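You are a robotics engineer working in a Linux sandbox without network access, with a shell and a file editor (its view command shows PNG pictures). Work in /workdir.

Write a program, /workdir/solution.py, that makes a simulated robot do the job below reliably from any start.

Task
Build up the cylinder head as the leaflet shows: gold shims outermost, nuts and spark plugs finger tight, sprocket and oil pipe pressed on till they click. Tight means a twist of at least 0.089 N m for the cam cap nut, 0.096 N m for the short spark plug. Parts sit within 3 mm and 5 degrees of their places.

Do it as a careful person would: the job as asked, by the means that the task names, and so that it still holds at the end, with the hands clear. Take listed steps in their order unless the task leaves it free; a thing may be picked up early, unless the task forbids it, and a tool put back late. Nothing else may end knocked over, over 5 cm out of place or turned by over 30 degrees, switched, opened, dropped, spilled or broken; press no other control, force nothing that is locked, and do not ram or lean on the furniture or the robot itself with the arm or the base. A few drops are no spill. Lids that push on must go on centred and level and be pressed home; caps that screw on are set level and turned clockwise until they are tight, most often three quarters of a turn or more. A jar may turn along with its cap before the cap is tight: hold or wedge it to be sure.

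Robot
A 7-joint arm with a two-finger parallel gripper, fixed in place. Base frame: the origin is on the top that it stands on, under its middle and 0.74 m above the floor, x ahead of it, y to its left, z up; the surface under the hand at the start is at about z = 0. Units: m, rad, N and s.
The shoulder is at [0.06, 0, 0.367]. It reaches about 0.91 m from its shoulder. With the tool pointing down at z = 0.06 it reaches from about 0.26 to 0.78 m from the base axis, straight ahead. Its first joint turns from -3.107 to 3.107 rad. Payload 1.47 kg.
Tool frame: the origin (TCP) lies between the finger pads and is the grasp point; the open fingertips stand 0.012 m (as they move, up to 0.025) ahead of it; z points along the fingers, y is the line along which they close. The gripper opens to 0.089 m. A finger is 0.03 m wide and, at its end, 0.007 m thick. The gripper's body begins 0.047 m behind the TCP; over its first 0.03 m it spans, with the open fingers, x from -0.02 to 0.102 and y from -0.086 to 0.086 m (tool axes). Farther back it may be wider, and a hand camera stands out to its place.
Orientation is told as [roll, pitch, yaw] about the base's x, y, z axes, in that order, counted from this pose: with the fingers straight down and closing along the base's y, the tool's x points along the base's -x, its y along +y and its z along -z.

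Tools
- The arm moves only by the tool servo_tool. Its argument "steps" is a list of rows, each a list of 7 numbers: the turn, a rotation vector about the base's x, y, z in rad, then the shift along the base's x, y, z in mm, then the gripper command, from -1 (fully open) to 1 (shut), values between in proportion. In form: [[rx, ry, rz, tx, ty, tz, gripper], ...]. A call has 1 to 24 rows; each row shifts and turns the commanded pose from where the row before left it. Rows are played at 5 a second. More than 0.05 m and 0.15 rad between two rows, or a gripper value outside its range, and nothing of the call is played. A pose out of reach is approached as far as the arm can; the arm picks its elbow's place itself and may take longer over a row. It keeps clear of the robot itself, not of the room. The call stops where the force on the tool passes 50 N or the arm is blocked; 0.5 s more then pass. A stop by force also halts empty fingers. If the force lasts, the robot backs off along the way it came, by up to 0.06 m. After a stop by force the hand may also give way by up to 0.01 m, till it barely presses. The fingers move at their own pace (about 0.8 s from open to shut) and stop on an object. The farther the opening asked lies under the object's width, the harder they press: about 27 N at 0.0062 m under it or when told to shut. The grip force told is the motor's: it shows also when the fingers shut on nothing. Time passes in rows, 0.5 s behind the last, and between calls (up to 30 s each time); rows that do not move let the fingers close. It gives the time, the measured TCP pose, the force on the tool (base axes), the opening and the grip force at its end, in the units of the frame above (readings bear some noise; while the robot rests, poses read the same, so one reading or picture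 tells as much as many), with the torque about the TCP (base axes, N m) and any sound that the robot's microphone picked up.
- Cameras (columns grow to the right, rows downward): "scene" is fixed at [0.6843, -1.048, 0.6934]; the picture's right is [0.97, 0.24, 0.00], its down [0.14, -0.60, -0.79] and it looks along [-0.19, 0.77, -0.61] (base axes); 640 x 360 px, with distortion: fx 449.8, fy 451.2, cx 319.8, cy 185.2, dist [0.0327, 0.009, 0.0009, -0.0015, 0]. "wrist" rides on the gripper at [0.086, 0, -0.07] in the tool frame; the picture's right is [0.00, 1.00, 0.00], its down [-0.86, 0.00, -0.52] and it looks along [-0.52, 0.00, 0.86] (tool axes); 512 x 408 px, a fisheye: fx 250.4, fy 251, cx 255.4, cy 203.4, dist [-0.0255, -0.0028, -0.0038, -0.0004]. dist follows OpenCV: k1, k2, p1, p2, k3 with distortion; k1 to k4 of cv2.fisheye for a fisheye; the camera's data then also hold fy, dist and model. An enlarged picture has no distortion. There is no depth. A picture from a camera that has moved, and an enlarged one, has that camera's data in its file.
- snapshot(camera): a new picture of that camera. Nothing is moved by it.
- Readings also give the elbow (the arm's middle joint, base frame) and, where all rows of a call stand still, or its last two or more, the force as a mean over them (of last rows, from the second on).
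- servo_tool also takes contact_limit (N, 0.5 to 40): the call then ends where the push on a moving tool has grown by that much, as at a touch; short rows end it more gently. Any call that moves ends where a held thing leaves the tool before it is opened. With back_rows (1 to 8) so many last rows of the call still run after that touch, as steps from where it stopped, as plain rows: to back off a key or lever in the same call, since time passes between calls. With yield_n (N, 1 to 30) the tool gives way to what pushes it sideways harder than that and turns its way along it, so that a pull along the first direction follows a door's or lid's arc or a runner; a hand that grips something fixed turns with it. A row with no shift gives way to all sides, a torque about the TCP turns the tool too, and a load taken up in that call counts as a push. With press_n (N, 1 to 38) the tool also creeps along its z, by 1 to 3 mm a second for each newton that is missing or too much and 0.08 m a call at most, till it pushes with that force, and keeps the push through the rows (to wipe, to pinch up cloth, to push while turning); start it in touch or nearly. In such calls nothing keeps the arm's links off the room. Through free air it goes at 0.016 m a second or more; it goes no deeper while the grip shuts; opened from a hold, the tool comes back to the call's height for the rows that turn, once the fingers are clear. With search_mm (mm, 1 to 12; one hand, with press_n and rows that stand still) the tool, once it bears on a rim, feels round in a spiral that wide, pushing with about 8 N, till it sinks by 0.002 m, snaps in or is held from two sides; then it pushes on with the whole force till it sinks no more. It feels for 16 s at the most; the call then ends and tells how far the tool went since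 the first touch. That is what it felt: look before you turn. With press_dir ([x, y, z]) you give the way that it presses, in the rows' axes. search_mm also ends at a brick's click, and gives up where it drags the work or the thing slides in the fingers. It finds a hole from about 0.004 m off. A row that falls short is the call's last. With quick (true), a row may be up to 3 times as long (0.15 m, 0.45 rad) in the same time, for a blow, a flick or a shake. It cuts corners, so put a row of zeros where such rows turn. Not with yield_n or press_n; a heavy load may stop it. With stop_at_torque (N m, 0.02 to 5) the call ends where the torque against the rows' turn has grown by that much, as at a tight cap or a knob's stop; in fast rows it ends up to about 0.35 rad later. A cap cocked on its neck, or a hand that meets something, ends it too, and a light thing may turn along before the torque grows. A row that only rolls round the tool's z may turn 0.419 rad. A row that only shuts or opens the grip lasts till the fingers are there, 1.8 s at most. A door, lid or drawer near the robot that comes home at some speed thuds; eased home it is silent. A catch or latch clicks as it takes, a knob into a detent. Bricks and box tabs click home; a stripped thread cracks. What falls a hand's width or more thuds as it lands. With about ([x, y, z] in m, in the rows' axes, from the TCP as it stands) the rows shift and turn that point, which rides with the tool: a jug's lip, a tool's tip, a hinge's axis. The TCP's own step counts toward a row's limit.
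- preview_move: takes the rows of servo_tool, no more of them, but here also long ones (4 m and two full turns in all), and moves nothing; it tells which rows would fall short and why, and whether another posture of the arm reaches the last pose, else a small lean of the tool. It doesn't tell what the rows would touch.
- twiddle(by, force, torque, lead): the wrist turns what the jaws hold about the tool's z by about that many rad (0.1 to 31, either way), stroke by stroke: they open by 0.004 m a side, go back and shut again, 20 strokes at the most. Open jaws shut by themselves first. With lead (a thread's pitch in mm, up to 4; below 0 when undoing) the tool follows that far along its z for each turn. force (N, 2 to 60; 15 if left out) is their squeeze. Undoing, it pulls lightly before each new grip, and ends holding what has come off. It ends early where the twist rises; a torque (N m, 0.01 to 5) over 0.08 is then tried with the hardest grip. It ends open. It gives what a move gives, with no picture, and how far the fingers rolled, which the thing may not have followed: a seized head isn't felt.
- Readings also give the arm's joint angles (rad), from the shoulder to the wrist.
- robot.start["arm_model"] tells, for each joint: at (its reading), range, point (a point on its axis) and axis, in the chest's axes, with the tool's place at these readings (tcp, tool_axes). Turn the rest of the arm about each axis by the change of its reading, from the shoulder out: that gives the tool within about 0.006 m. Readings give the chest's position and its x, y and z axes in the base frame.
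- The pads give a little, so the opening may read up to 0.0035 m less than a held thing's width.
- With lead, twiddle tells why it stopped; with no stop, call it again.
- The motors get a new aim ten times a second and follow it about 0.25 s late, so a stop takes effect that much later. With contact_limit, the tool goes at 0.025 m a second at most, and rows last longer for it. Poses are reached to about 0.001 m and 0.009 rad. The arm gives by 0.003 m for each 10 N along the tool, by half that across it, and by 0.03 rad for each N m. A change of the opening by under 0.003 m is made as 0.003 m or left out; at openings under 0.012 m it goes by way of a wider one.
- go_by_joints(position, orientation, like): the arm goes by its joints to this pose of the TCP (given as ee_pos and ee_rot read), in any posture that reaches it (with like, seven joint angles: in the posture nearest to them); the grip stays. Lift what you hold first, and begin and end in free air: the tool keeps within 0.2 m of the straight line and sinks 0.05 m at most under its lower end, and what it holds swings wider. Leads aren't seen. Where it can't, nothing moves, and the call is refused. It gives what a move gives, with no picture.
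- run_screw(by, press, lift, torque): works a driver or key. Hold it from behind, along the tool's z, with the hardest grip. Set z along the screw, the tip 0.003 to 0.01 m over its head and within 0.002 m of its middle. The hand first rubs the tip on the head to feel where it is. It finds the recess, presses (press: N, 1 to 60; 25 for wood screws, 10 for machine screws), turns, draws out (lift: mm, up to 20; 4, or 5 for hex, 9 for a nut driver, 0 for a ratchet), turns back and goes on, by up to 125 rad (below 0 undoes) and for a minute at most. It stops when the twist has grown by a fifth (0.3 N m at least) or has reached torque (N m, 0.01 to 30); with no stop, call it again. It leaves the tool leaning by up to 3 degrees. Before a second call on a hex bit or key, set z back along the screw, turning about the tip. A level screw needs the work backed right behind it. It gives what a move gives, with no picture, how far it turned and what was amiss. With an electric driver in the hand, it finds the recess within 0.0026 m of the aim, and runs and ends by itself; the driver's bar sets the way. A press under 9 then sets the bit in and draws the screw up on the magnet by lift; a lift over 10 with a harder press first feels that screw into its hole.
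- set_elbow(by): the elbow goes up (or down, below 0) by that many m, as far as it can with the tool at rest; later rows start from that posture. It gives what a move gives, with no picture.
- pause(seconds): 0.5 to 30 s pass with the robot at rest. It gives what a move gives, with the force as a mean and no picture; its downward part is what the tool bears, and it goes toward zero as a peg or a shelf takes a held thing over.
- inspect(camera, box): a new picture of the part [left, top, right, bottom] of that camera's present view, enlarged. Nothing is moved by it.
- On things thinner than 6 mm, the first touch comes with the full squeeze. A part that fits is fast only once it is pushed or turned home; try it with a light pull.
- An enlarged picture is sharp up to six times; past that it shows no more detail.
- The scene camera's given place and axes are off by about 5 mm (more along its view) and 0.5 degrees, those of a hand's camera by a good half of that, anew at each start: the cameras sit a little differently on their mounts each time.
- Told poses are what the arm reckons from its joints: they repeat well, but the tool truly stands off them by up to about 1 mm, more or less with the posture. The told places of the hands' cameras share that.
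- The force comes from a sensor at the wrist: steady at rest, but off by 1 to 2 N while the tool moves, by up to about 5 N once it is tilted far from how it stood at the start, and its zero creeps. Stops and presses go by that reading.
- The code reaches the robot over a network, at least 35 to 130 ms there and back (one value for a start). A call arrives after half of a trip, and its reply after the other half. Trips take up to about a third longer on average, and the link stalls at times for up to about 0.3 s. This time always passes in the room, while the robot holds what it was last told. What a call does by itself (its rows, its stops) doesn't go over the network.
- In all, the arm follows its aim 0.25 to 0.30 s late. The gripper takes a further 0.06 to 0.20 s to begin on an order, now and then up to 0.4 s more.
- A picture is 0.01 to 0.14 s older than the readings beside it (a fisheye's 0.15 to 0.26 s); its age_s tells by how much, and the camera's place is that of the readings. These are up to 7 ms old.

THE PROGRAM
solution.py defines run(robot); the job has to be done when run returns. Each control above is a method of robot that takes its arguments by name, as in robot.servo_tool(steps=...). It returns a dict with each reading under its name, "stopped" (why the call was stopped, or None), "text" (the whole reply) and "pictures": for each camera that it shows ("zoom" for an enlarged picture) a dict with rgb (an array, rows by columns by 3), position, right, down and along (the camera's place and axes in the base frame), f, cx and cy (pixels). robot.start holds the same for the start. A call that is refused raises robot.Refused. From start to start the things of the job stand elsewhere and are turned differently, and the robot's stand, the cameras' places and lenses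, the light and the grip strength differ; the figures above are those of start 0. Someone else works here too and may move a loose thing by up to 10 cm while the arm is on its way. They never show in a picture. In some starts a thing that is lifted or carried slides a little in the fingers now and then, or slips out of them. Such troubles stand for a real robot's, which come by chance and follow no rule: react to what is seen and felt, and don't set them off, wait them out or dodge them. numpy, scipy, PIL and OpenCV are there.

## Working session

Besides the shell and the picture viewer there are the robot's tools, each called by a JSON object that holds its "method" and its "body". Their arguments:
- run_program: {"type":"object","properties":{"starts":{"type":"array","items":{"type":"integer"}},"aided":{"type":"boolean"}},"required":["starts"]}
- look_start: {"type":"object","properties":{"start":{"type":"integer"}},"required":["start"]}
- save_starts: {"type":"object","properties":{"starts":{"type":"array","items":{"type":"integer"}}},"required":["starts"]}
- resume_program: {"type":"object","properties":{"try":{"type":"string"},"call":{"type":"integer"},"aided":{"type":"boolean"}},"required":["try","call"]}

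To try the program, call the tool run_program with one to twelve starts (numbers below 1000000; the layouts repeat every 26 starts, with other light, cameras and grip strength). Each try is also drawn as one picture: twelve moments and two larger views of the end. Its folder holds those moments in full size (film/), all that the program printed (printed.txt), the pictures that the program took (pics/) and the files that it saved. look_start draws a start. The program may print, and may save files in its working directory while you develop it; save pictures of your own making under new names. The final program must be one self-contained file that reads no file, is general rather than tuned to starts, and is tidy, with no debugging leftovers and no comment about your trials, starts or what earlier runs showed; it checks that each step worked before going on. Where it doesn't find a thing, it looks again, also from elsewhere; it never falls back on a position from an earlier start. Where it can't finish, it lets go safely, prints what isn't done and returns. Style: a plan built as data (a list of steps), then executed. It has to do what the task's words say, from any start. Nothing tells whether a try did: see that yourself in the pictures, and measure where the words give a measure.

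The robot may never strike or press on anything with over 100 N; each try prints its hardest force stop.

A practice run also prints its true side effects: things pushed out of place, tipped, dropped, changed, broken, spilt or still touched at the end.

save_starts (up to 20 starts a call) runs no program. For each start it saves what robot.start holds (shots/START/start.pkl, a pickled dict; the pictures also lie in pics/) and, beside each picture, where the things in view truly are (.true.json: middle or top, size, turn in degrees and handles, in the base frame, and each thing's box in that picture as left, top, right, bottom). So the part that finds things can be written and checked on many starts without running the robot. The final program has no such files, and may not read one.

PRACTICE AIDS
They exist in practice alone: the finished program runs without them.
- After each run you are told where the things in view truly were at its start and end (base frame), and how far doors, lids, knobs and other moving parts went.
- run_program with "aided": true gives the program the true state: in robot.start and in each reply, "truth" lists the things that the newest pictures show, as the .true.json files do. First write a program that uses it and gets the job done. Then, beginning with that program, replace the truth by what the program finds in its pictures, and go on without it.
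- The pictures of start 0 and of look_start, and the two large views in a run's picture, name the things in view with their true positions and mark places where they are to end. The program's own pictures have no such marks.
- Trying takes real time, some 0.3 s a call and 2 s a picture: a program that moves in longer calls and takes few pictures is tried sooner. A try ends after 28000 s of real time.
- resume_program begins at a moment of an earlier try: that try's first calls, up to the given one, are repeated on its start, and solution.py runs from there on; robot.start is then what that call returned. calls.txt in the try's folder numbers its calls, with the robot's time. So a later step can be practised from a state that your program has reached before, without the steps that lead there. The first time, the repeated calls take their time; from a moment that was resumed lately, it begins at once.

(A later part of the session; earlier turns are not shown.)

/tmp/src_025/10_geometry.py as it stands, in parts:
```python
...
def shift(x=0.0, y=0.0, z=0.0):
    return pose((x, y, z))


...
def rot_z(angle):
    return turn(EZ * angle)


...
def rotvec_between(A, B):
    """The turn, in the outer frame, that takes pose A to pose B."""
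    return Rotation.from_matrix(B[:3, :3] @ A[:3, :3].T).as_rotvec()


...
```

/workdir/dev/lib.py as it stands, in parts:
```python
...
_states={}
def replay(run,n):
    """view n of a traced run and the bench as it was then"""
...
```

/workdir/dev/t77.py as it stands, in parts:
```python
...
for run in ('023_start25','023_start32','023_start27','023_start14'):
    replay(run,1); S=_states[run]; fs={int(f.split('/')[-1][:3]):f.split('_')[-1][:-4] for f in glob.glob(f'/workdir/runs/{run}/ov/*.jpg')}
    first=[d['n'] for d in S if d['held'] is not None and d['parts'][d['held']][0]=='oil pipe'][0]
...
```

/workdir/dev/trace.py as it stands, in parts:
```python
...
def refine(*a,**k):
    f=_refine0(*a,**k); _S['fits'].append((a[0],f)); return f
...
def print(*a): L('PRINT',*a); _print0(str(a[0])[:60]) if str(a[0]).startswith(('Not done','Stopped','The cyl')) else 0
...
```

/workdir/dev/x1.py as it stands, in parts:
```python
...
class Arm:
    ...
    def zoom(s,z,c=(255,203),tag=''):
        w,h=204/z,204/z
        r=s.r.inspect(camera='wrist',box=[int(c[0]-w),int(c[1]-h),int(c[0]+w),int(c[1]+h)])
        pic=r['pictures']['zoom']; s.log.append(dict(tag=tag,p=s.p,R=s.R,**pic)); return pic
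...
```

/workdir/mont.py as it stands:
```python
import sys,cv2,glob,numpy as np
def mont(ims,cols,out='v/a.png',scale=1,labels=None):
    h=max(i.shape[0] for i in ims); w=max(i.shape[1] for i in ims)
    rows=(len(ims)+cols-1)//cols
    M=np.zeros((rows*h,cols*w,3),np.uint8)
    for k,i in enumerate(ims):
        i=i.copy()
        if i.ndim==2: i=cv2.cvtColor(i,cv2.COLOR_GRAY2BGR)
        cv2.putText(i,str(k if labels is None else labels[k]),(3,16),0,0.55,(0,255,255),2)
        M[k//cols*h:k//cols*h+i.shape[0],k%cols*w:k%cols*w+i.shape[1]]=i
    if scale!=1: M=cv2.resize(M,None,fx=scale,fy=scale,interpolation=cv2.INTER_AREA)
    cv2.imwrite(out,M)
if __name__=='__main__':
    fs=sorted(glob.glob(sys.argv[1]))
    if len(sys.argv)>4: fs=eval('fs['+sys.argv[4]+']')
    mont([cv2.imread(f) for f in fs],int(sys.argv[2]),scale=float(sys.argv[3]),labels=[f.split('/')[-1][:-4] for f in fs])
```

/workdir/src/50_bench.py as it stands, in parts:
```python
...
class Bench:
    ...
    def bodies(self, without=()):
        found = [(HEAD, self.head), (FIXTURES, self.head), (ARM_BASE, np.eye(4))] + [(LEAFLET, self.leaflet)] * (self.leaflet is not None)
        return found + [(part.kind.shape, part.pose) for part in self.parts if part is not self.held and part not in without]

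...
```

```bash
cd /workdir; tail -22 runs/028_start17/calls.txt | cut -c1-260; ls runs/030_start17 runs/030_start17/pics; cat solution.py; grep -h "PLAN camshaft" -A4 runs/02*/log.txt | cut -c1-170 | grep -v "^--" | head -70
```

```text
244 400.7 s inspect
245 402.0 s servo_tool
246 402.2 s inspect
247 403.5 s servo_tool
248 405.1 s servo_tool
249 406.1 s servo_tool
250 407.2 s servo_tool
251 407.3 s inspect
252 408.8 s servo_tool
253 409.9 s servo_tool
254 415.6 s servo_tool
255 417.1 s servo_tool
256 417.2 s inspect
257 418.2 s servo_tool
258 420.5 s servo_tool
259 421.8 s servo_tool
260 423.1 s servo_tool
261 424.0 s servo_tool
262 425.7 s servo_tool
263 425.9 s inspect
264 429.2 s servo_tool
265 429.4 s inspect
runs/030_start17:
calls.txt
film
film.png
pics
printed.txt
solution.py

runs/030_start17/pics:
297_wrist.json
297_wrist.png
def run(robot):
    print({k:v for k,v in robot.start.items() if k in('t','opening','gripper_force','text','contact_force')})
    for i in range(2):
        r=robot.servo_tool(steps=[[0,0,0,0,0,0,1]]); print(r['t'],r['opening'],r['gripper_force'])
    robot.snapshot(camera='wrist')
 307.2 PLAN camshaft at (0, 0) (19.0,131.6,75.1)z0.00 seat c0.1 w17 0/0 o27 > 0/0 o27 at (-0.0,0.0,121.7) 0s
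 312.8   track True 0.59 len1131 moved (-0.3,-0.9,-0.1)  TRUE-est(0.7,0.8,0.0) t90
 317.2   grip w17.5 0.60 dhand(-0.3,0.3,0.1) (-0.0,0.0,-0.0)  TRUE-est(0.4,0.3,0.1) t90
 320.7   seat 0.55/0.55 slid (0.1,0.1,0.4) dhand(0.1,0.0,0.0) (0.0,-0.0,0.0) head 0.66 (-0.8,-0.2,0.1) off (-0.0,-0.3,24.3)  TRUE-est(0.4,-0.2,-0.5) t90
 322.2   seat 0.56/0.57 slid (0.1,0.1,0.1) dhand(0.0,0.0,0.0) (0.0,-0.0,-0.0) head 0.66 (-0.3,-0.5,0.1) off (-0.3,0.2,13.8)  TRUE-est(0.2,-0.3,-0.1) t90
 354.7 PLAN camshaft at (0, 0) (19.0,131.6,75.1)z0.00 seat c0.1 w17 0/0 o27 > 0/0 o27 at (0.0,0.0,121.7) 0s
 360.4   track True 0.60 len1126 moved (-0.5,-0.9,-0.0)  TRUE-est(1.4,0.7,-0.1) t90
 364.9   grip w17.2 0.62 dhand(0.4,-0.2,0.0) (-0.0,0.0,-0.2)  TRUE-est(1.7,0.5,-0.1) t90
 368.4   seat 0.56/0.57 slid (0.1,0.1,-0.2) dhand(0.0,0.0,-0.0) (0.0,-0.0,0.0) head 0.64 (-0.5,0.3,0.1) off (0.3,0.6,24.7)  TRUE-est(1.9,0.5,-0.9) t90
 369.9   seat 0.54/0.55 slid (0.2,0.1,0.0) dhand(0.0,0.0,-0.0) (0.0,0.0,0.0) head 0.65 (-1.1,-0.4,0.2) off (0.1,0.1,13.6)  TRUE-est(1.6,0.7,0.1) t90
 408.6 PLAN camshaft at (0, 0) (19.0,131.6,75.1)z0.00 seat c0.0 w17 0/0 o27 > 0/0 o27 at (0.0,0.0,121.7) 0s
 414.2   track True 0.72 len1143 moved (-0.2,-1.2,0.0)  TRUE-est(-1.0,0.4,-0.1) t90
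 418.4   grip w17.5 0.73 dhand(0.4,-0.2,-0.0) (-0.0,0.0,-0.1)  TRUE-est(0.4,0.1,-0.2) t90
 422.0   seat 0.64/0.67 slid (0.3,0.0,-0.6) dhand(0.0,0.0,-0.0) (0.0,0.0,0.0) head 0.75 (-0.3,0.4,-0.1) off (0.4,0.5,24.2)  TRUE-est(-0.4,-0.1,-0.2) t90
 423.5   seat 0.61/0.62 slid (0.4,0.0,-0.6) dhand(0.0,0.0,-0.0) (0.0,0.0,0.0) head 0.78 (-0.7,-0.4,0.1) off (-0.1,0.1,14.2)  TRUE-est(-0.6,0.1,0.6) t90
 367.2 PLAN camshaft at (0, 0) (19.0,131.6,75.1)z0.00 seat c0.1 w17 0/0 o27 > 0/0 o27 at (0.0,0.0,121.7) 0s
 372.7   track True 0.64 len1200 moved (-0.7,0.5,-0.1)  TRUE-est(-0.0,-0.8,-0.0) t90
 377.0   grip w17.5 0.62 dhand(0.4,0.3,0.1) (0.0,-0.2,0.1)  TRUE-est(-0.5,-0.3,-0.1) t90
 380.5   seat 0.60/0.67 slid (-0.9,-0.1,1.7) dhand(0.0,-0.0,0.0) (0.0,-0.0,0.0) head 0.63 (0.0,-0.0,-0.4) off (1.3,-2.0,25.1)  TRUE-est(-1.3,-0.6,0.2) t90
 382.0   seat 0.58/0.66 slid (-1.0,-0.1,1.7) dhand(0.0,-0.0,0.0) (0.0,0.0,0.0) head 0.71 (0.8,-1.8,-0.3) off (-0.5,1.1,14.2)  TRUE-est(-1.3,0.0,-0.0) t91
  43.4 PLAN camshaft at (0, 0) (19.0,131.6,75.1)z0.00 seat c0.1 w17 0/0 o27 > 0/0 o27 at (0.0,-0.0,121.7) 0s
  77.9   track True 0.62 len1195 moved (-0.1,0.0,-0.1)  TRUE-est(-0.8,-0.4,-0.0) t90
  82.6   grip w17.5 0.56 dhand(-0.2,-0.4,0.1) (0.0,-0.0,0.1)  TRUE-est(-0.5,0.2,0.1) t90
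  86.6   seat 0.56/0.60 slid (-0.5,-0.1,1.0) dhand(-0.0,-0.0,0.0) (-0.0,0.0,0.0) head 0.73 (0.6,0.4,-0.1) off (-0.0,-0.1,24.8)  TRUE-est(-0.6,0.2,0.2) t90
  88.2   seat 0.55/0.60 slid (-0.6,-0.1,0.9) dhand(-0.0,-0.0,0.0) (0.0,0.0,0.0) head 0.71 (0.1,0.6,-0.1) off (0.3,0.7,14.0)  TRUE-est(-1.2,-0.1,-0.1) t90
  39.0 PLAN camshaft at (0, 0) (19.0,131.6,75.1)z0.00 seat c0.1 w17 0/0 o27 > 0/0 o27 at (0.0,0.0,121.7) 1s
  73.4   track True 0.63 len1202 moved (-0.3,0.2,-0.1)  TRUE-est(0.3,-1.3,-0.0) t90
  77.8   grip w17.5 0.64 dhand(-0.4,-0.1,0.0) (0.0,-0.2,0.1)  TRUE-est(-0.4,-0.4,-0.1) t90
  81.5   seat 0.60/0.66 slid (-0.6,-0.1,1.3) dhand(0.0,-0.0,0.0) (0.0,-0.0,0.0) head 0.78 (0.6,-0.1,0.0) off (-0.2,1.2,24.0)  TRUE-est(-0.4,-0.6,-0.1) t90
  83.1   seat 0.59/0.65 slid (-0.6,-0.1,1.2) dhand(0.0,-0.0,0.0) (0.0,-0.0,-0.0) head 0.74 (0.7,0.7,-0.2) off (-0.1,-1.0,14.0)  TRUE-est(-0.7,-0.1,0.1) t91
  42.8 PLAN camshaft at (0, 0) (19.0,131.6,75.1)z0.00 seat c0.0 w17 0/0 o27 > 0/0 o27 at (0.0,0.0,121.7) 1s
  77.0   track True 0.57 len1202 moved (-0.7,-0.8,-0.0)  TRUE-est(-0.4,-0.4,-0.1) t90
  81.6   grip w17.6 0.55 dhand(0.1,-0.4,0.1) (-0.0,-0.2,-0.2)  TRUE-est(-0.4,-0.8,0.1) t90
  85.5   seat 0.54/0.55 slid (-0.0,-0.0,0.3) dhand(-0.0,-0.0,0.0) (-0.0,-0.0,0.0) head 0.67 (0.4,0.7,-0.1) off (-0.6,0.3,24.8)  TRUE-est(-1.1,-0.5,0.3) t90
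  87.0   seat 0.51/0.52 slid (-0.1,-0.0,0.4) dhand(-0.0,-0.0,0.0) (-0.0,-0.0,0.0) head 0.68 (0.1,0.1,0.0) off (-0.3,0.2,14.2)  TRUE-est(-1.1,0.2,0.7) t90
 369.6 PLAN camshaft at (0, 0) (19.0,131.6,75.1)z0.00 seat c0.1 w17 0/0 o27 > 0/0 o27 at (0.0,0.0,121.7) 0s
 375.4   track True 0.60 len1202 moved (0.3,-0.4,-0.1)  TRUE-est(-0.0,0.1,-0.0) t90
 380.0   grip w17.7 0.60 dhand(0.2,0.2,0.1) (-0.0,-0.0,0.2)  TRUE-est(-0.3,-0.0,0.1) t90
 384.6   seat 0.61/0.67 slid (-0.5,-0.0,1.2) dhand(0.0,-0.0,0.1) (-0.0,0.0,-0.0) head 0.73 (0.1,0.1,-0.2) off (-0.7,-0.6,24.7)  TRUE-est(-0.4,0.9,0.5) t90
 386.3   seat 0.61/0.68 slid (-0.5,-0.0,1.1) dhand(0.0,-0.0,0.1) (-0.0,0.0,-0.0) head 0.75 (-0.2,0.4,-0.2) off (0.1,0.4,14.3)  TRUE-est(0.0,0.6,0.8) t91
 293.2 PLAN camshaft at (0, 0) (19.0,131.6,75.1)z0.00 seat c0.0 w17 0/0 o27 > 0/0 o27 at (0.0,0.0,121.7) 0s
 298.6   track True 0.59 len1202 moved (-0.3,-0.1,-0.1)  TRUE-est(0.4,-0.6,-0.0) t90
 302.9   grip w17.3 0.57 dhand(0.1,0.2,0.1) (-0.0,-0.0,0.2)  TRUE-est(-0.8,0.2,0.0) t90
 306.5   seat 0.56/0.61 slid (-0.5,0.0,1.1) dhand(0.0,-0.0,0.0) (0.0,0.0,-0.0) head 0.71 (-0.5,0.8,-0.3) off (-0.2,-0.3,24.6)  TRUE-est(-0.4,0.5,0.6) t90
 308.3   seat 0.55/0.60 slid (-0.5,-0.0,1.1) dhand(0.0,-0.0,0.0) (0.0,0.0,0.0) head 0.75 (-0.2,-0.0,-0.1) off (-0.5,0.8,14.3)  TRUE-est(-0.4,0.2,-0.2) t90
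 284.1 PLAN camshaft at (0, 0) (19.0,131.6,75.1)z0.00 seat c0.1 w17 0/0 o27 > 0/0 o27 at (0.0,-0.0,121.7) 0s
 289.8   track True 0.61 len1133 moved (0.2,-0.9,-0.1)  TRUE-est(-1.0,0.1,-0.0) t90
 294.3   grip w17.6 0.60 dhand(-1.3,0.1,0.1) (-0.0,0.0,0.1)  TRUE-est(-1.2,-0.1,0.1) t90
 298.0   seat 0.57/0.56 slid (0.2,0.0,1.1) dhand(0.0,0.0,0.0) (0.0,0.0,0.0) head 0.68 (0.3,0.6,-0.0) off (0.5,0.4,24.5)  TRUE-est(-1.6,-0.2,0.4) t90
 299.6   seat 0.55/0.55 slid (0.1,-0.0,1.1) dhand(0.0,0.0,0.0) (0.0,-0.0,0.0) head 0.69 (0.2,0.1,0.1) off (-0.0,0.3,14.0)  TRUE-est(-2.1,-0.7,-0.1) t89
 334.2 PLAN camshaft at (0, 0) (19.0,131.6,75.1)z0.00 seat c0.0 w17 0/0 o27 > 0/0 o27 at (0.0,0.0,121.7) 0s
 339.7   track True 0.66 len1200 moved (-0.3,-0.4,-0.1)  TRUE-est(-0.1,0.2,-0.0) t90
 344.2   grip w17.7 0.65 dhand(0.0,0.0,0.1) (-0.0,-0.0,0.1)  TRUE-est(-0.1,-0.4,0.1) t90
 347.8   seat 0.60/0.64 slid (-0.3,-0.0,0.6) dhand(-0.0,-0.0,0.0) (-0.0,-0.0,0.0) head 0.80 (0.6,0.2,-0.0) off (-0.5,0.5,24.4)  TRUE-est(-0.4,0.6,0.5) t90
 349.4   seat 0.63/0.66 slid (-0.2,-0.0,0.6) dhand(-0.0,0.0,0.0) (-0.0,-0.0,0.0) head 0.77 (0.2,0.2,-0.1) off (0.5,-0.4,14.2)  TRUE-est(-1.1,0.6,0.8) t90
 552.5 PLAN camshaft at (0, 0) (19.0,131.6,75.1)z0.00 seat c0.1 w17 0/0 o27 > 0/0 o27 at (0.0,0.0,121.7) 0s
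 556.4   track True 0.66 len1143 moved (0.3,-0.8,-0.2)  TRUE-est(-0.7,-0.1,0.1) t90
 561.2   grip w17.5 0.69 dhand(-0.1,0.4,0.1) (-0.0,0.0,0.3)  TRUE-est(-0.7,-0.7,0.2) t90
 565.6   seat 0.63/0.67 slid (-0.1,0.0,0.7) dhand(-0.0,0.1,0.0) (0.0,0.0,0.0) head 0.76 (0.3,0.3,-0.2) off (-0.7,-0.6,24.5)  TRUE-est(-0.7,-1.0,0.6) t89
 567.3   seat 0.64/0.65 slid (0.1,0.0,0.6) dhand(-0.0,0.0,0.0) (0.0,0.0,0.0) head 0.77 (0.6,0.3,-0.1) off (-0.2,0.1,14.1)  TRUE-est(-1.5,-0.6,-0.0) t90
 483.2 PLAN camshaft at (0, 0) (19.0,131.6,75.1)z0.00 seat c0.1 w17 0/0 o27 > 0/0 o27 at (0.0,0.0,121.7) 0s
 487.5   track True 0.63 len1202 moved (-0.1,-0.1,-0.1)  TRUE-est(0.4,-0.2,-0.0) t90
 492.3   grip w17.7 0.62 dhand(0.1,-0.3,0.1) (-0.0,-0.1,-0.2)  TRUE-est(0.4,-0.3,0.1) t90
 496.2   seat 0.61/0.65 slid (-0.3,0.0,0.8) dhand(0.0,-0.0,0.1) (-0.0,-0.0,-0.0) head 0.74 (0.1,0.1,-0.0) off (-0.2,-0.9,24.6)  TRUE-est(0.1,0.1,0.3) t90
 498.0   seat 0.61/0.65 slid (-0.3,-0.0,0.8) dhand(-0.0,-0.0,0.0) (-0.0,-0.0,0.0) head 0.76 (-0.3,0.2,-0.1) off (-0.3,0.1,14.5)  TRUE-est(0.6,0.0,0.5) t90
 335.5 PLAN camshaft at (0, 0) (19.0,131.6,75.1)z0.00 seat c0.0 w17 0/0 o27 > 0/0 o27 at (0.0,0.0,121.7) 0s
 340.5   track True 0.61 len1199 moved (0.6,0.1,-0.1)  TRUE-est(0.1,-0.7,0.0) t90
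 344.8   grip w17.7 0.60 dhand(-0.2,-0.5,0.1) (-0.0,-0.2,-0.1)  TRUE-est(-0.7,-0.5,0.2) t90
 348.3   seat 0.61/0.64 slid (-0.0,-0.0,0.4) dhand(-0.0,-0.0,0.1) (-0.0,-0.0,-0.0) head 0.74 (0.1,0.8,-0.1) off (-0.1,-1.3,24.2)  TRUE-est(0.2,-0.5,-0.2) t90
 349.9   seat 0.59/0.61 slid (-0.1,-0.0,0.4) dhand(-0.0,-0.0,0.1) (-0.0,-0.0,-0.0) head 0.75 (0.3,0.5,-0.1) off (-0.3,0.4,14.4)  TRUE-est(0.3,0.1,0.6) t90
```

View /workdir/runs/028_start17/ov/084_track.jpg

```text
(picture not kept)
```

```bash
cd /workdir; cat runs/030_start17/printed.txt | cut -c1-600; python3 -c "
from PIL import Image
im=Image.open('runs/030_start17/pics/297_wrist.png'); print(im.size)
im.crop((170,60,340,260)).resize((850,1000),Image.LANCZOS).save('v/a.png')"
```

```text
{'text': "t: 421.8\nee_pos: [0.2274, -0.3723, 0.092]\nee_rot: [-0.003, 0.002, 1.567]\ncontact_force: [2.3, 0.1, 0.4]\nmean force: [1.35, 0.09, 0.1]\nft_torque: [0.12, -0.03, 0.0]\nopening: 0.0247\ngripper_force: 27.8\njoint angles: [-0.967, 0.307, -0.162, 2.475, 0.147, 0.365, 0.316]\nelbow: [0.1309, -0.1181, 0.6308]\njoints allow a turn about the tool's z of: [3.491, -4.189]\nchest position: [-0.0002, 0.0, 0.367]\nchest axes: [[1.0, 0.0, 0.0], [0.0, 1.0, 0.0], [0.0, 0.0, 1.0]]", 't': 421.8, 'contact_force': [2.3, 0.1, 0.4], 'opening': 0.0247, 'gripper_force': 27.8}
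422.6 0.0247 27.6
423.5 0.0247 27.9
(512, 408)
```

View /workdir/v/a.png

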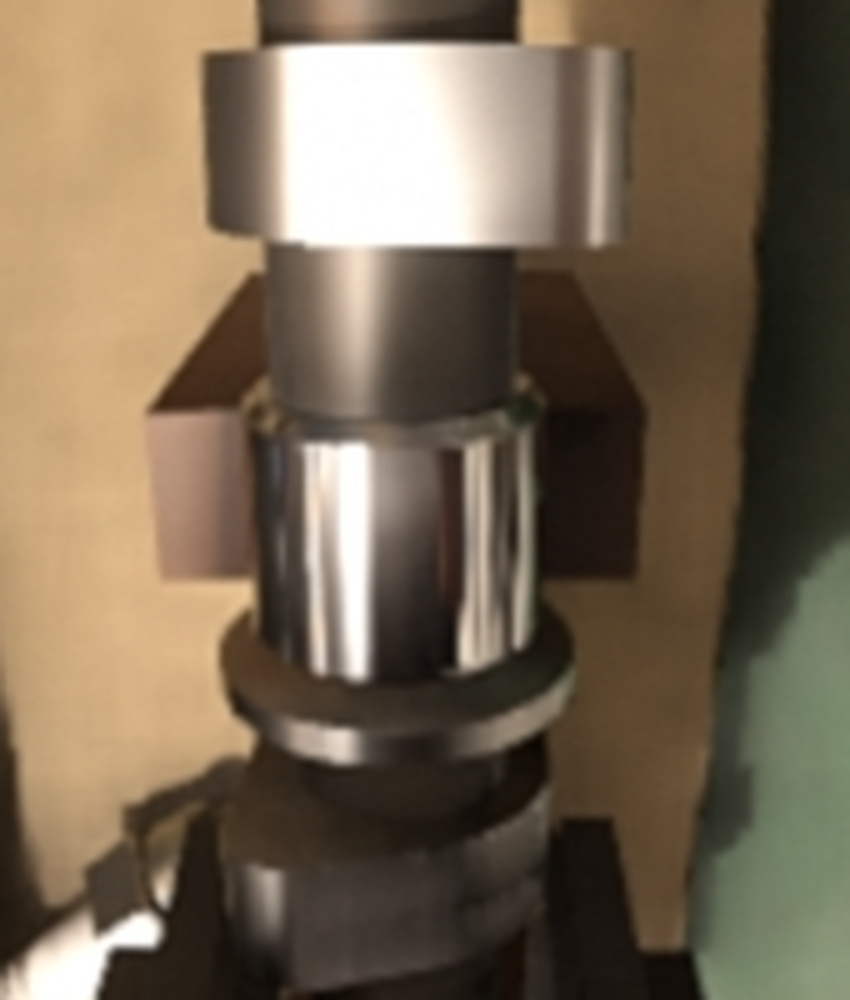

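```bash
cd /workdir; cat dev/lib.py; cat dev/sub.py; for r in runs/025_start14 runs/025_start7 runs/028_start16 runs/028_start19 runs/028_start21 runs/028_start17; do echo $r; ls $r/pics | wc -l; ls $r/ov | wc -l; done; ls runs/028_start17/pics | head
```

```text
import glob,sys,pickle
sys.path.insert(0,'/workdir')
from mont import mont
for _f in sorted(glob.glob('/workdir/src/[1-8]*.py')): exec(compile(open(_f).read(),_f,'exec'))
np.set_printoptions(precision=2,suppress=True,linewidth=170)
def over(view,items,s=1,crop=None,gamma=.8,screens=()):
    im=(255*(view.rgb[:,:,::-1]/255.)**gamma).astype(np.uint8); o=np.zeros(2)
    if crop is not None:
        c=view.project(np.array(crop[0])); h=crop[1]*view.scale_at(np.array(crop[0])); o=c-h; s=crop[2]/(2*h)
        im=cv2.warpAffine(im,np.array([[s,0,-o[0]*s],[0,s,-o[1]*s]]),(crop[2],crop[2]),flags=cv2.INTER_CUBIC)
    elif s!=1: im=cv2.warpAffine(im,np.array([[s,0,0],[0,s,0.]]),tuple(int(v) for v in view.size*s),flags=cv2.INTER_CUBIC)
    for k,(shape,T) in enumerate(items):
        for q in outline(shape,T,view,screens)[1]: cv2.circle(im,tuple(np.round((q-o)*s*8).astype(int)),7,(0,0,255) if k%2==0 else (255,0,255),-1,cv2.LINE_AA,3)
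    return im
def show(T): return 'p%s z%s x%s'%(T[:3,3].round(1),T[:3,2].round(2),T[:3,0].round(2))
def survey(s,run='*'):
    d=pickle.load(open(sorted(glob.glob(f'/workdir/runs/{run}_start{s}/survey.pkl'))[-1],'rb'))
    d['views']=[]
    for p in d['pics']:
        p['rgb']=cv2.imdecode(p['rgb'],1); v=View(p,d['mounting']); v.tag=p['tag']; v.tool=v.told@inv(CAMERA); d['views'].append(v)
    return d
import json
def rawview(run,n,mounting=np.eye(4)):
    f=sorted(glob.glob(f'/workdir/runs/{run}/pics/*zoom.png'))[n-1]; p=json.load(open(f[:-3]+'json')); p['rgb']=cv2.imread(f)[:,:,::-1]
    v=View(p,mounting); v.tool=v.told@inv(CAMERA); return v
class FakeHand: pass
_states={}
def replay(run,n):
    """view n of a traced run and the bench as it was then"""
    if run not in _states:
        _states[run]=[]
        with open(f'/workdir/runs/{run}/state.pkl','rb') as f:
            while f.peek(1): _states[run].append(pickle.load(f))
    d=_states[run][n-1]; v=rawview(run,n,d['mounting']); v.told=d['told']; v.camera=v.told@d['mounting']; v.tool=v.told@inv(CAMERA); v.focal,v.middle=d['focal'],d['middle']
    v.fingers=[(fingers_shape(round(d['opening'])),v.tool)]; v.truth=d['truth']
    h=FakeHand(); h.arm=Kinematics(pickle.load(open('/workdir/shots/%d/start.pkl'%(int(run.split('start')[1])%26),'rb'))); h.opening=d['opening']; h.aim=h.tool=d['tool']; h.joints=d['joints']
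    b=Bench(h); b.head,b.leaflet=d['head'],d['leaflet']; b.parts=[Part(KINDS[k],T,f,l) for k,T,f,l in d['parts']]
    b.held=None if d['held'] is None else b.parts[d['held']]; b.in_hand=d['in_hand']
    return v,b
HOMES=[(n,KINDS[n].homes[0]) for n in ('camshaft','spacer','sprocket','oil pipe')]; SHIM_POSTS=np.array(SHIMS[0].homes)
def sub(f,a,b,n=1):
    f='/workdir/'+f; s=open(f).read(); assert a in s,(f,a); open(f,'w').write(s.replace(a,b) if n==0 else s.replace(a,b,n))
runs/025_start14
354
172
runs/025_start7
394
192
runs/028_start16
374
182
runs/028_start19
348
169
runs/028_start21
422
206
runs/028_start17
176
83
000_scene.json
000_scene.png
000_wrist.json
000_wrist.png
004_zoom.json
004_zoom.png
006_zoom.json
006_zoom.png
010_zoom.json
010_zoom.png
```

```bash
cd /workdir/dev; cat > t50.py <<'E'
from lib import *
import os
for run in ['028_start17','025_start14','025_start7','025_start25','028_start16','028_start19','028_start21']:
    replay(run,1); st=_states[run] if '_states' in globals() else None
    import lib; st=lib._states[run]
    names={int(f[:3]):f[4:-4] for f in os.listdir(f'/workdir/runs/{run}/ov')}
    held=[d['n'] for d in st if d['held'] is not None and d['parts'][d['held']][0]=='camshaft']
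    ns=[84,85,86] if not held else [held[0]-1]+held+[held[-1]+1]
    for n in ns:
        v,b=replay(run,n); p=[p for p in b.parts if p.kind.name=='camshaft'][0]
        T=v.tool@b.in_hand if b.held else p.pose
        if names.get(n)=='gauge': T=b.head@shift(z=CAM_AXIS)@ALONG_X
        scr=b.bodies([p]); out=[]
        for a in range(-15,16,3):
            f=refine(CAMSHAFT,T@rot_z(np.radians(a)),[v],(2,1.2,.8,.5),(2,2,2,.01,.01,.001),T[:3,:3],scr)
            out.append(f.match)
        f=refine(CAMSHAFT,T,[v],(2,1.2,.8,.5),(2,2,2,.01,.01,.2),T[:3,:3],scr)
        print(run,n,names.get(n),np.array(out),'free roll %.1f'%np.degrees(rotvec_between(T,f.pose)@T[:3,2]),'%.2f'%f.match)
E
python3 t50.py
```

```text
028_start17 84 track [0.62 0.63 0.63 0.62 0.64 0.66 0.68 0.65 0.63 0.61 0.6 ] free roll 0.0 0.66
028_start17 85 examine [0.61 0.63 0.62 0.64 0.66 0.67 0.66 0.65 0.62 0.61 0.6 ] free roll 0.4 0.67
028_start17 86 examine [0.65 0.64 0.66 0.68 0.68 0.67 0.66 0.67 0.69 0.67 0.64] free roll -5.2 0.69
025_start14 82 track [0.62 0.67 0.69 0.69 0.69 0.67 0.68 0.67 0.66 0.64 0.62] free roll -4.4 0.69
025_start14 83 grip [0.62 0.62 0.65 0.66 0.65 0.67 0.65 0.63 0.63 0.62 0.62] free roll -1.8 0.67
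025_start14 84 seat [0.6  0.63 0.63 0.64 0.67 0.65 0.66 0.63 0.61 0.62 0.62] free roll -2.3 0.68
025_start14 85 seat [0.59 0.62 0.62 0.64 0.67 0.65 0.64 0.62 0.61 0.61 0.61] free roll -3.2 0.67
025_start14 86 gauge [0.61 0.65 0.64 0.66 0.65 0.65 0.64 0.64 0.63 0.6  0.6 ] free roll -5.5 0.66
025_start7 73 track [0.52 0.53 0.56 0.6  0.59 0.58 0.57 0.57 0.57 0.55 0.52] free roll -1.5 0.58
025_start7 74 grip [0.52 0.54 0.55 0.57 0.56 0.55 0.54 0.52 0.51 0.51 0.5 ] free roll -1.3 0.55
025_start7 75 seat [0.49 0.49 0.49 0.49 0.48 0.48 0.46 0.44 0.43 0.43 0.46] free roll -5.1 0.50
025_start7 76 seat [0.46 0.46 0.46 0.46 0.46 0.45 0.42 0.42 0.42 0.42 0.42] free roll -6.1 0.46
025_start7 77 gauge [0.47 0.49 0.5  0.52 0.52 0.52 0.51 0.48 0.47 0.46 0.45] free roll -3.1 0.52
025_start25 72 track [0.61 0.62 0.64 0.65 0.64 0.62 0.62 0.64 0.63 0.6  0.6 ] free roll -4.5 0.63
025_start25 73 grip [0.56 0.59 0.63 0.63 0.63 0.61 0.62 0.63 0.62 0.59 0.56] free roll -0.9 0.61
025_start25 74 seat [0.6  0.58 0.58 0.6  0.61 0.63 0.6  0.6  0.59 0.58 0.59] free roll -1.8 0.63
025_start25 75 seat [0.55 0.55 0.59 0.59 0.6  0.6  0.6  0.6  0.58 0.57 0.57] free roll 0.6 0.60
025_start25 76 gauge [0.56 0.58 0.59 0.59 0.58 0.56 0.57 0.58 0.56 0.54 0.53] free roll -6.9 0.58
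028_start16 85 track [0.55 0.56 0.58 0.58 0.56 0.55 0.54 0.56 0.55 0.54 0.54] free roll -4.4 0.57
028_start16 86 grip [0.55 0.53 0.56 0.57 0.59 0.58 0.56 0.56 0.56 0.55 0.55] free roll -2.5 0.59
028_start16 87 seat [0.54 0.54 0.55 0.57 0.58 0.59 0.57 0.56 0.56 0.55 0.53] free roll -0.9 0.58
028_start16 88 seat [0.51 0.51 0.54 0.54 0.56 0.56 0.54 0.56 0.55 0.51 0.52] free roll -2.1 0.56
028_start16 89 seat [0.51 0.51 0.54 0.54 0.57 0.55 0.53 0.54 0.52 0.52 0.52] free roll -3.5 0.55
028_start16 90 gauge [0.57 0.56 0.56 0.56 0.56 0.53 0.55 0.54 0.53 0.52 0.53] free roll -7.8 0.57
028_start19 69 track [0.59 0.59 0.61 0.62 0.61 0.61 0.59 0.59 0.6  0.59 0.58] free roll -4.3 0.61
028_start19 70 grip [0.53 0.54 0.59 0.61 0.64 0.63 0.59 0.6  0.61 0.58 0.58] free roll -1.0 0.62
028_start19 71 seat [0.54 0.55 0.57 0.59 0.6  0.6  0.59 0.59 0.58 0.58 0.55] free roll 0.0 0.59
028_start19 72 seat [0.55 0.55 0.58 0.6  0.61 0.6  0.59 0.59 0.58 0.58 0.55] free roll 0.5 0.61
028_start19 73 seat [0.55 0.55 0.59 0.57 0.6  0.62 0.59 0.6  0.58 0.56 0.56] free roll 0.6 0.62
028_start19 74 gauge [0.54 0.58 0.57 0.58 0.58 0.57 0.56 0.56 0.56 0.56 0.56] free roll -5.7 0.58
028_start21 82 track [0.58 0.62 0.63 0.65 0.64 0.64 0.64 0.65 0.66 0.64 0.61] free roll -1.8 0.64
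028_start21 83 grip [0.56 0.59 0.62 0.66 0.64 0.63 0.66 0.62 0.63 0.6  0.58] free roll -2.1 0.64
028_start21 84 seat [0.53 0.54 0.59 0.54 0.55 0.59 0.58 0.6  0.53 0.52 0.59] free roll 3.6 0.61
028_start21 85 seat [0.53 0.55 0.61 0.58 0.57 0.6  0.59 0.56 0.55 0.51 0.58] free roll -0.7 0.61
028_start21 86 gauge [0.59 0.6  0.61 0.61 0.63 0.62 0.61 0.6  0.61 0.6  0.61] free roll -5.1 0.63
```

```bash
cd /workdir; grep -H -B3 "left the\|slipped" runs/0[2-3]*/log.txt | grep "PLAN\|left the\|slipped\|seat " | cut -c1-230 | sed 's/runs\///; s/\/log.txt//' | tail -50
```

```text
021_start13- 633.0 PLAN nut at (-50, 23) (-191.5,9.9,21.7)z1.00 seat c0.0 w13 0/0 o23 > 0/0 o23 at (-50.0,23.0,154.7) 0s
021_start13: 643.0    said ['stopped in row 7: the held thing left the tool; the commanded pose is now the measured one'] at (-50.3,23.1,170.4) F (-0.3,-0.3,0.6) w0.0
021_start4- 234.4 PLAN blue shim at (-22, 0) (-258.0,-26.4,25.0)z1.00 seat c0.3 w22 0/0 o32 > 0/0 o30 at (-22.0,0.0,114.1) 1s
021_start4: 245.5    said ['stopped in row 1: the held thing left the tool; the commanded pose is now the measured one'] at (-259.7,-27.3,51.0) F (-0.0,0.2,1.2) w0.0
022_start9- 558.5   seat 0.41/0.47 slid (-1.0,0.0,-0.3) dhand(0.0,0.0,0.0) (0.0,-0.0,0.0) head 0.81 (-0.6,-0.9,0.2) off (0.8,-0.5,15.1) 
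022_start9- 560.0   seat 0.46/0.51 slid (-2.4,0.0,2.1) dhand(0.0,-0.0,0.0) (-0.0,0.0,0.0) head 0.75 (-0.7,-0.9,0.3) off (-0.6,1.0,15.4) 
022_start9: 578.6    said ['the tool went since the first touch: [0.0026, -0.0038, -0.0102]', 'stopped in row 2: the held thing left the tool; the commanded pose is now the measured one'] at (35.0,-79.2,110.9) F (-0.5
022_start9: 578.6 PRINT plug at (50, -64): it slipped out of the fingers
023_start14- 803.1 PLAN plug at (-50, -64) (131.8,-0.8,24.0)z0.00 DOWN c5.2 w13 43/0 o43 > 33/0 o43 at (-222.3,148.3,51.9) 22s
023_start14: 843.2    said ['heard: thud', 'stopped: the held thing left the tool; the commanded pose is now the measured one'] at (156.2,71.7,136.1) F (0.9,-1.2,0.2) w0.0
023_start14: 849.3 PRINT plug at (-50, -64): it slipped out of the fingers
023_start25- 396.4 PLAN nut at (-50, -23) (66.5,93.7,21.5)z1.00 DOWN c2.8 w13 -9/0 o18 > -9/0 o23 at (128.3,113.9,44.6) 3s
023_start25: 414.6    said ['stopped in row 19: the held thing left the tool; the commanded pose is now the measured one'] at (129.3,113.4,84.1) F (-0.6,-0.1,0.2) w0.0
023_start25-1615.0 PLAN oil pipe at (0, 35) (-418.4,-21.3,6.7)z-0.00 DOWN c4.8 w51 0/0 o61 > 0/0 o61 at (-420.2,-25.7,25.4) 76s
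023_start25:1653.3    said ['stopped in row 3: the held thing left the tool; the commanded pose is now the measured one'] at (-419.5,-23.7,75.0) F (-0.8,0.7,-0.6) w1.1
023_start25:1653.3 PRINT oil pipe at (0, 35): it slipped out of the fingers
023_start27: 591.9    said ['hardest press of base, trunk or arm so far: 52 N', 'stopped in row 11: the held thing left the tool; the commanded pose is now the measured one'] at (-164.8,-86.6,81.6) F (0.7,1.3,1.4) w0.
023_start27: 698.1    said ['heard: thud', 'hardest press of base, trunk or arm so far: 52 N', 'stopped in row 19: the held thing left the tool; the commanded pose is now the measured one'] at (172.1,-0.8,145.3) F (-0
025_start13- 341.9 PLAN blue shim at (22, 0) (-164.0,-26.4,25.0)z1.00 seat c0.3 w22 0/0 o32 > 0/0 o30 at (22.0,0.0,114.1) 3s
025_start13: 359.0    said ['stopped in row 12: the held thing left the tool; the commanded pose is now the measured one'] at (22.0,-0.5,132.8) F (-0.3,-0.6,0.3) w0.0
025_start13: 456.6    said ['stopped in row 4: the held thing left the tool; the commanded pose is now the measured one'] at (127.9,-3.1,233.4) F (-0.3,0.1,0.3) w0.0
025_start25- 364.1 PLAN cap at (-50, 0) (-100.8,163.4,24.3)z1.00 seat c0.4 w64 0/0 o72 > 0/0 o74 at (-56.0,-0.0,127.0) 1s
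025_start25: 379.1    said ['stopped in row 3: the held thing left the tool; the commanded pose is now the measured one'] at (-101.7,168.6,87.6) F (-0.5,0.2,-0.3) w26.0
025_start25: 379.1 PRINT cap at (-50, 0): it slipped out of the fingers
025_start7- 818.1 PLAN plug at (-50, -64) (193.2,-13.5,24.3)z-0.01 seat c2.3 w10 -30/0 o18 > 59/0 o20 at (-31.7,-74.6,119.7) 0s
025_start7: 830.7    said ['stopped in row 5: the held thing left the tool; the commanded pose is now the measured one'] at (204.4,-38.6,233.7) F (0.0,-0.4,0.6) w0.0
028_start17- 200.1 PLAN tappet at (78, 0) (-297.6,214.2,12.0)z1.00 seat c0.1 w27 0/0 o37 > 0/0 o37 at (78.0,-0.0,105.0) 1s
028_start17: 210.9    said ['stopped in row 3: the held thing left the tool; the commanded pose is now the measured one'] at (-297.8,214.8,90.8) F (-0.1,-0.1,-0.2) w0.0
028_start17: 210.9 PRINT tappet at (78, 0): it slipped out of the fingers
028_start21- 275.6 PLAN blue shim at (-22, 0) (-258.0,-26.4,25.0)z1.00 seat c0.3 w22 0/0 o32 > 0/0 o30 at (-22.0,0.0,114.1) 3s
028_start21: 290.9    said ['heard: thud', 'stopped in row 5: the held thing left the tool; the commanded pose is now the measured one'] at (-235.4,-25.8,177.6) F (-0.5,-0.3,-0.7) w0.0
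028_start21- 473.2 PLAN cap at (50, 0) (-329.2,-114.9,24.3)z1.00 seat c0.1 w64 0/0 o74 > 0/0 o74 at (50.0,-0.0,127.0) 0s
028_start21: 484.5    said ['heard: thud', 'stopped in row 4: the held thing left the tool; the commanded pose is now the measured one'] at (-291.8,-103.1,149.1) F (-0.1,-0.5,-0.3) w0.0
028_start21:1334.5    said ['heard: thud', 'stopped in row 1: the held thing left the tool; the commanded pose is now the measured one'] at (-410.3,-39.7,204.4) F (0.6,-0.5,-1.1) w0.0
028_start21:1345.3 PRINT plug at (-50, -64): it slipped out of the fingers
```

```bash
cd /workdir; cat mont.py; python3 - <<'E'
import glob,cv2,numpy as np
ims=[]
for r in ('028_start16','028_start19'):
    fs=sorted(glob.glob(f'runs/{r}/pics/*zoom.png'))
    ims.append(np.hstack([cv2.resize(cv2.imread(f),(512,512)) for f in (fs[1],fs[2],fs[-3])]))
cv2.imwrite('v/a.png',np.vstack(ims))
E
```

```text
import sys,cv2,glob,numpy as np
def mont(ims,cols,out='v/a.png',scale=1,labels=None):
    h=max(i.shape[0] for i in ims); w=max(i.shape[1] for i in ims)
    rows=(len(ims)+cols-1)//cols
    M=np.zeros((rows*h,cols*w,3),np.uint8)
    for k,i in enumerate(ims):
        i=i.copy()
        if i.ndim==2: i=cv2.cvtColor(i,cv2.COLOR_GRAY2BGR)
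        cv2.putText(i,str(k if labels is None else labels[k]),(3,16),0,0.55,(0,255,255),2)
        M[k//cols*h:k//cols*h+i.shape[0],k%cols*w:k%cols*w+i.shape[1]]=i
    if scale!=1: M=cv2.resize(M,None,fx=scale,fy=scale,interpolation=cv2.INTER_AREA)
    cv2.imwrite(out,M)
if __name__=='__main__':
    fs=sorted(glob.glob(sys.argv[1]))
    if len(sys.argv)>4: fs=eval('fs['+sys.argv[4]+']')
    mont([cv2.imread(f) for f in fs],int(sys.argv[2]),scale=float(sys.argv[3]),labels=[f.split('/')[-1][:-4] for f in fs])
```

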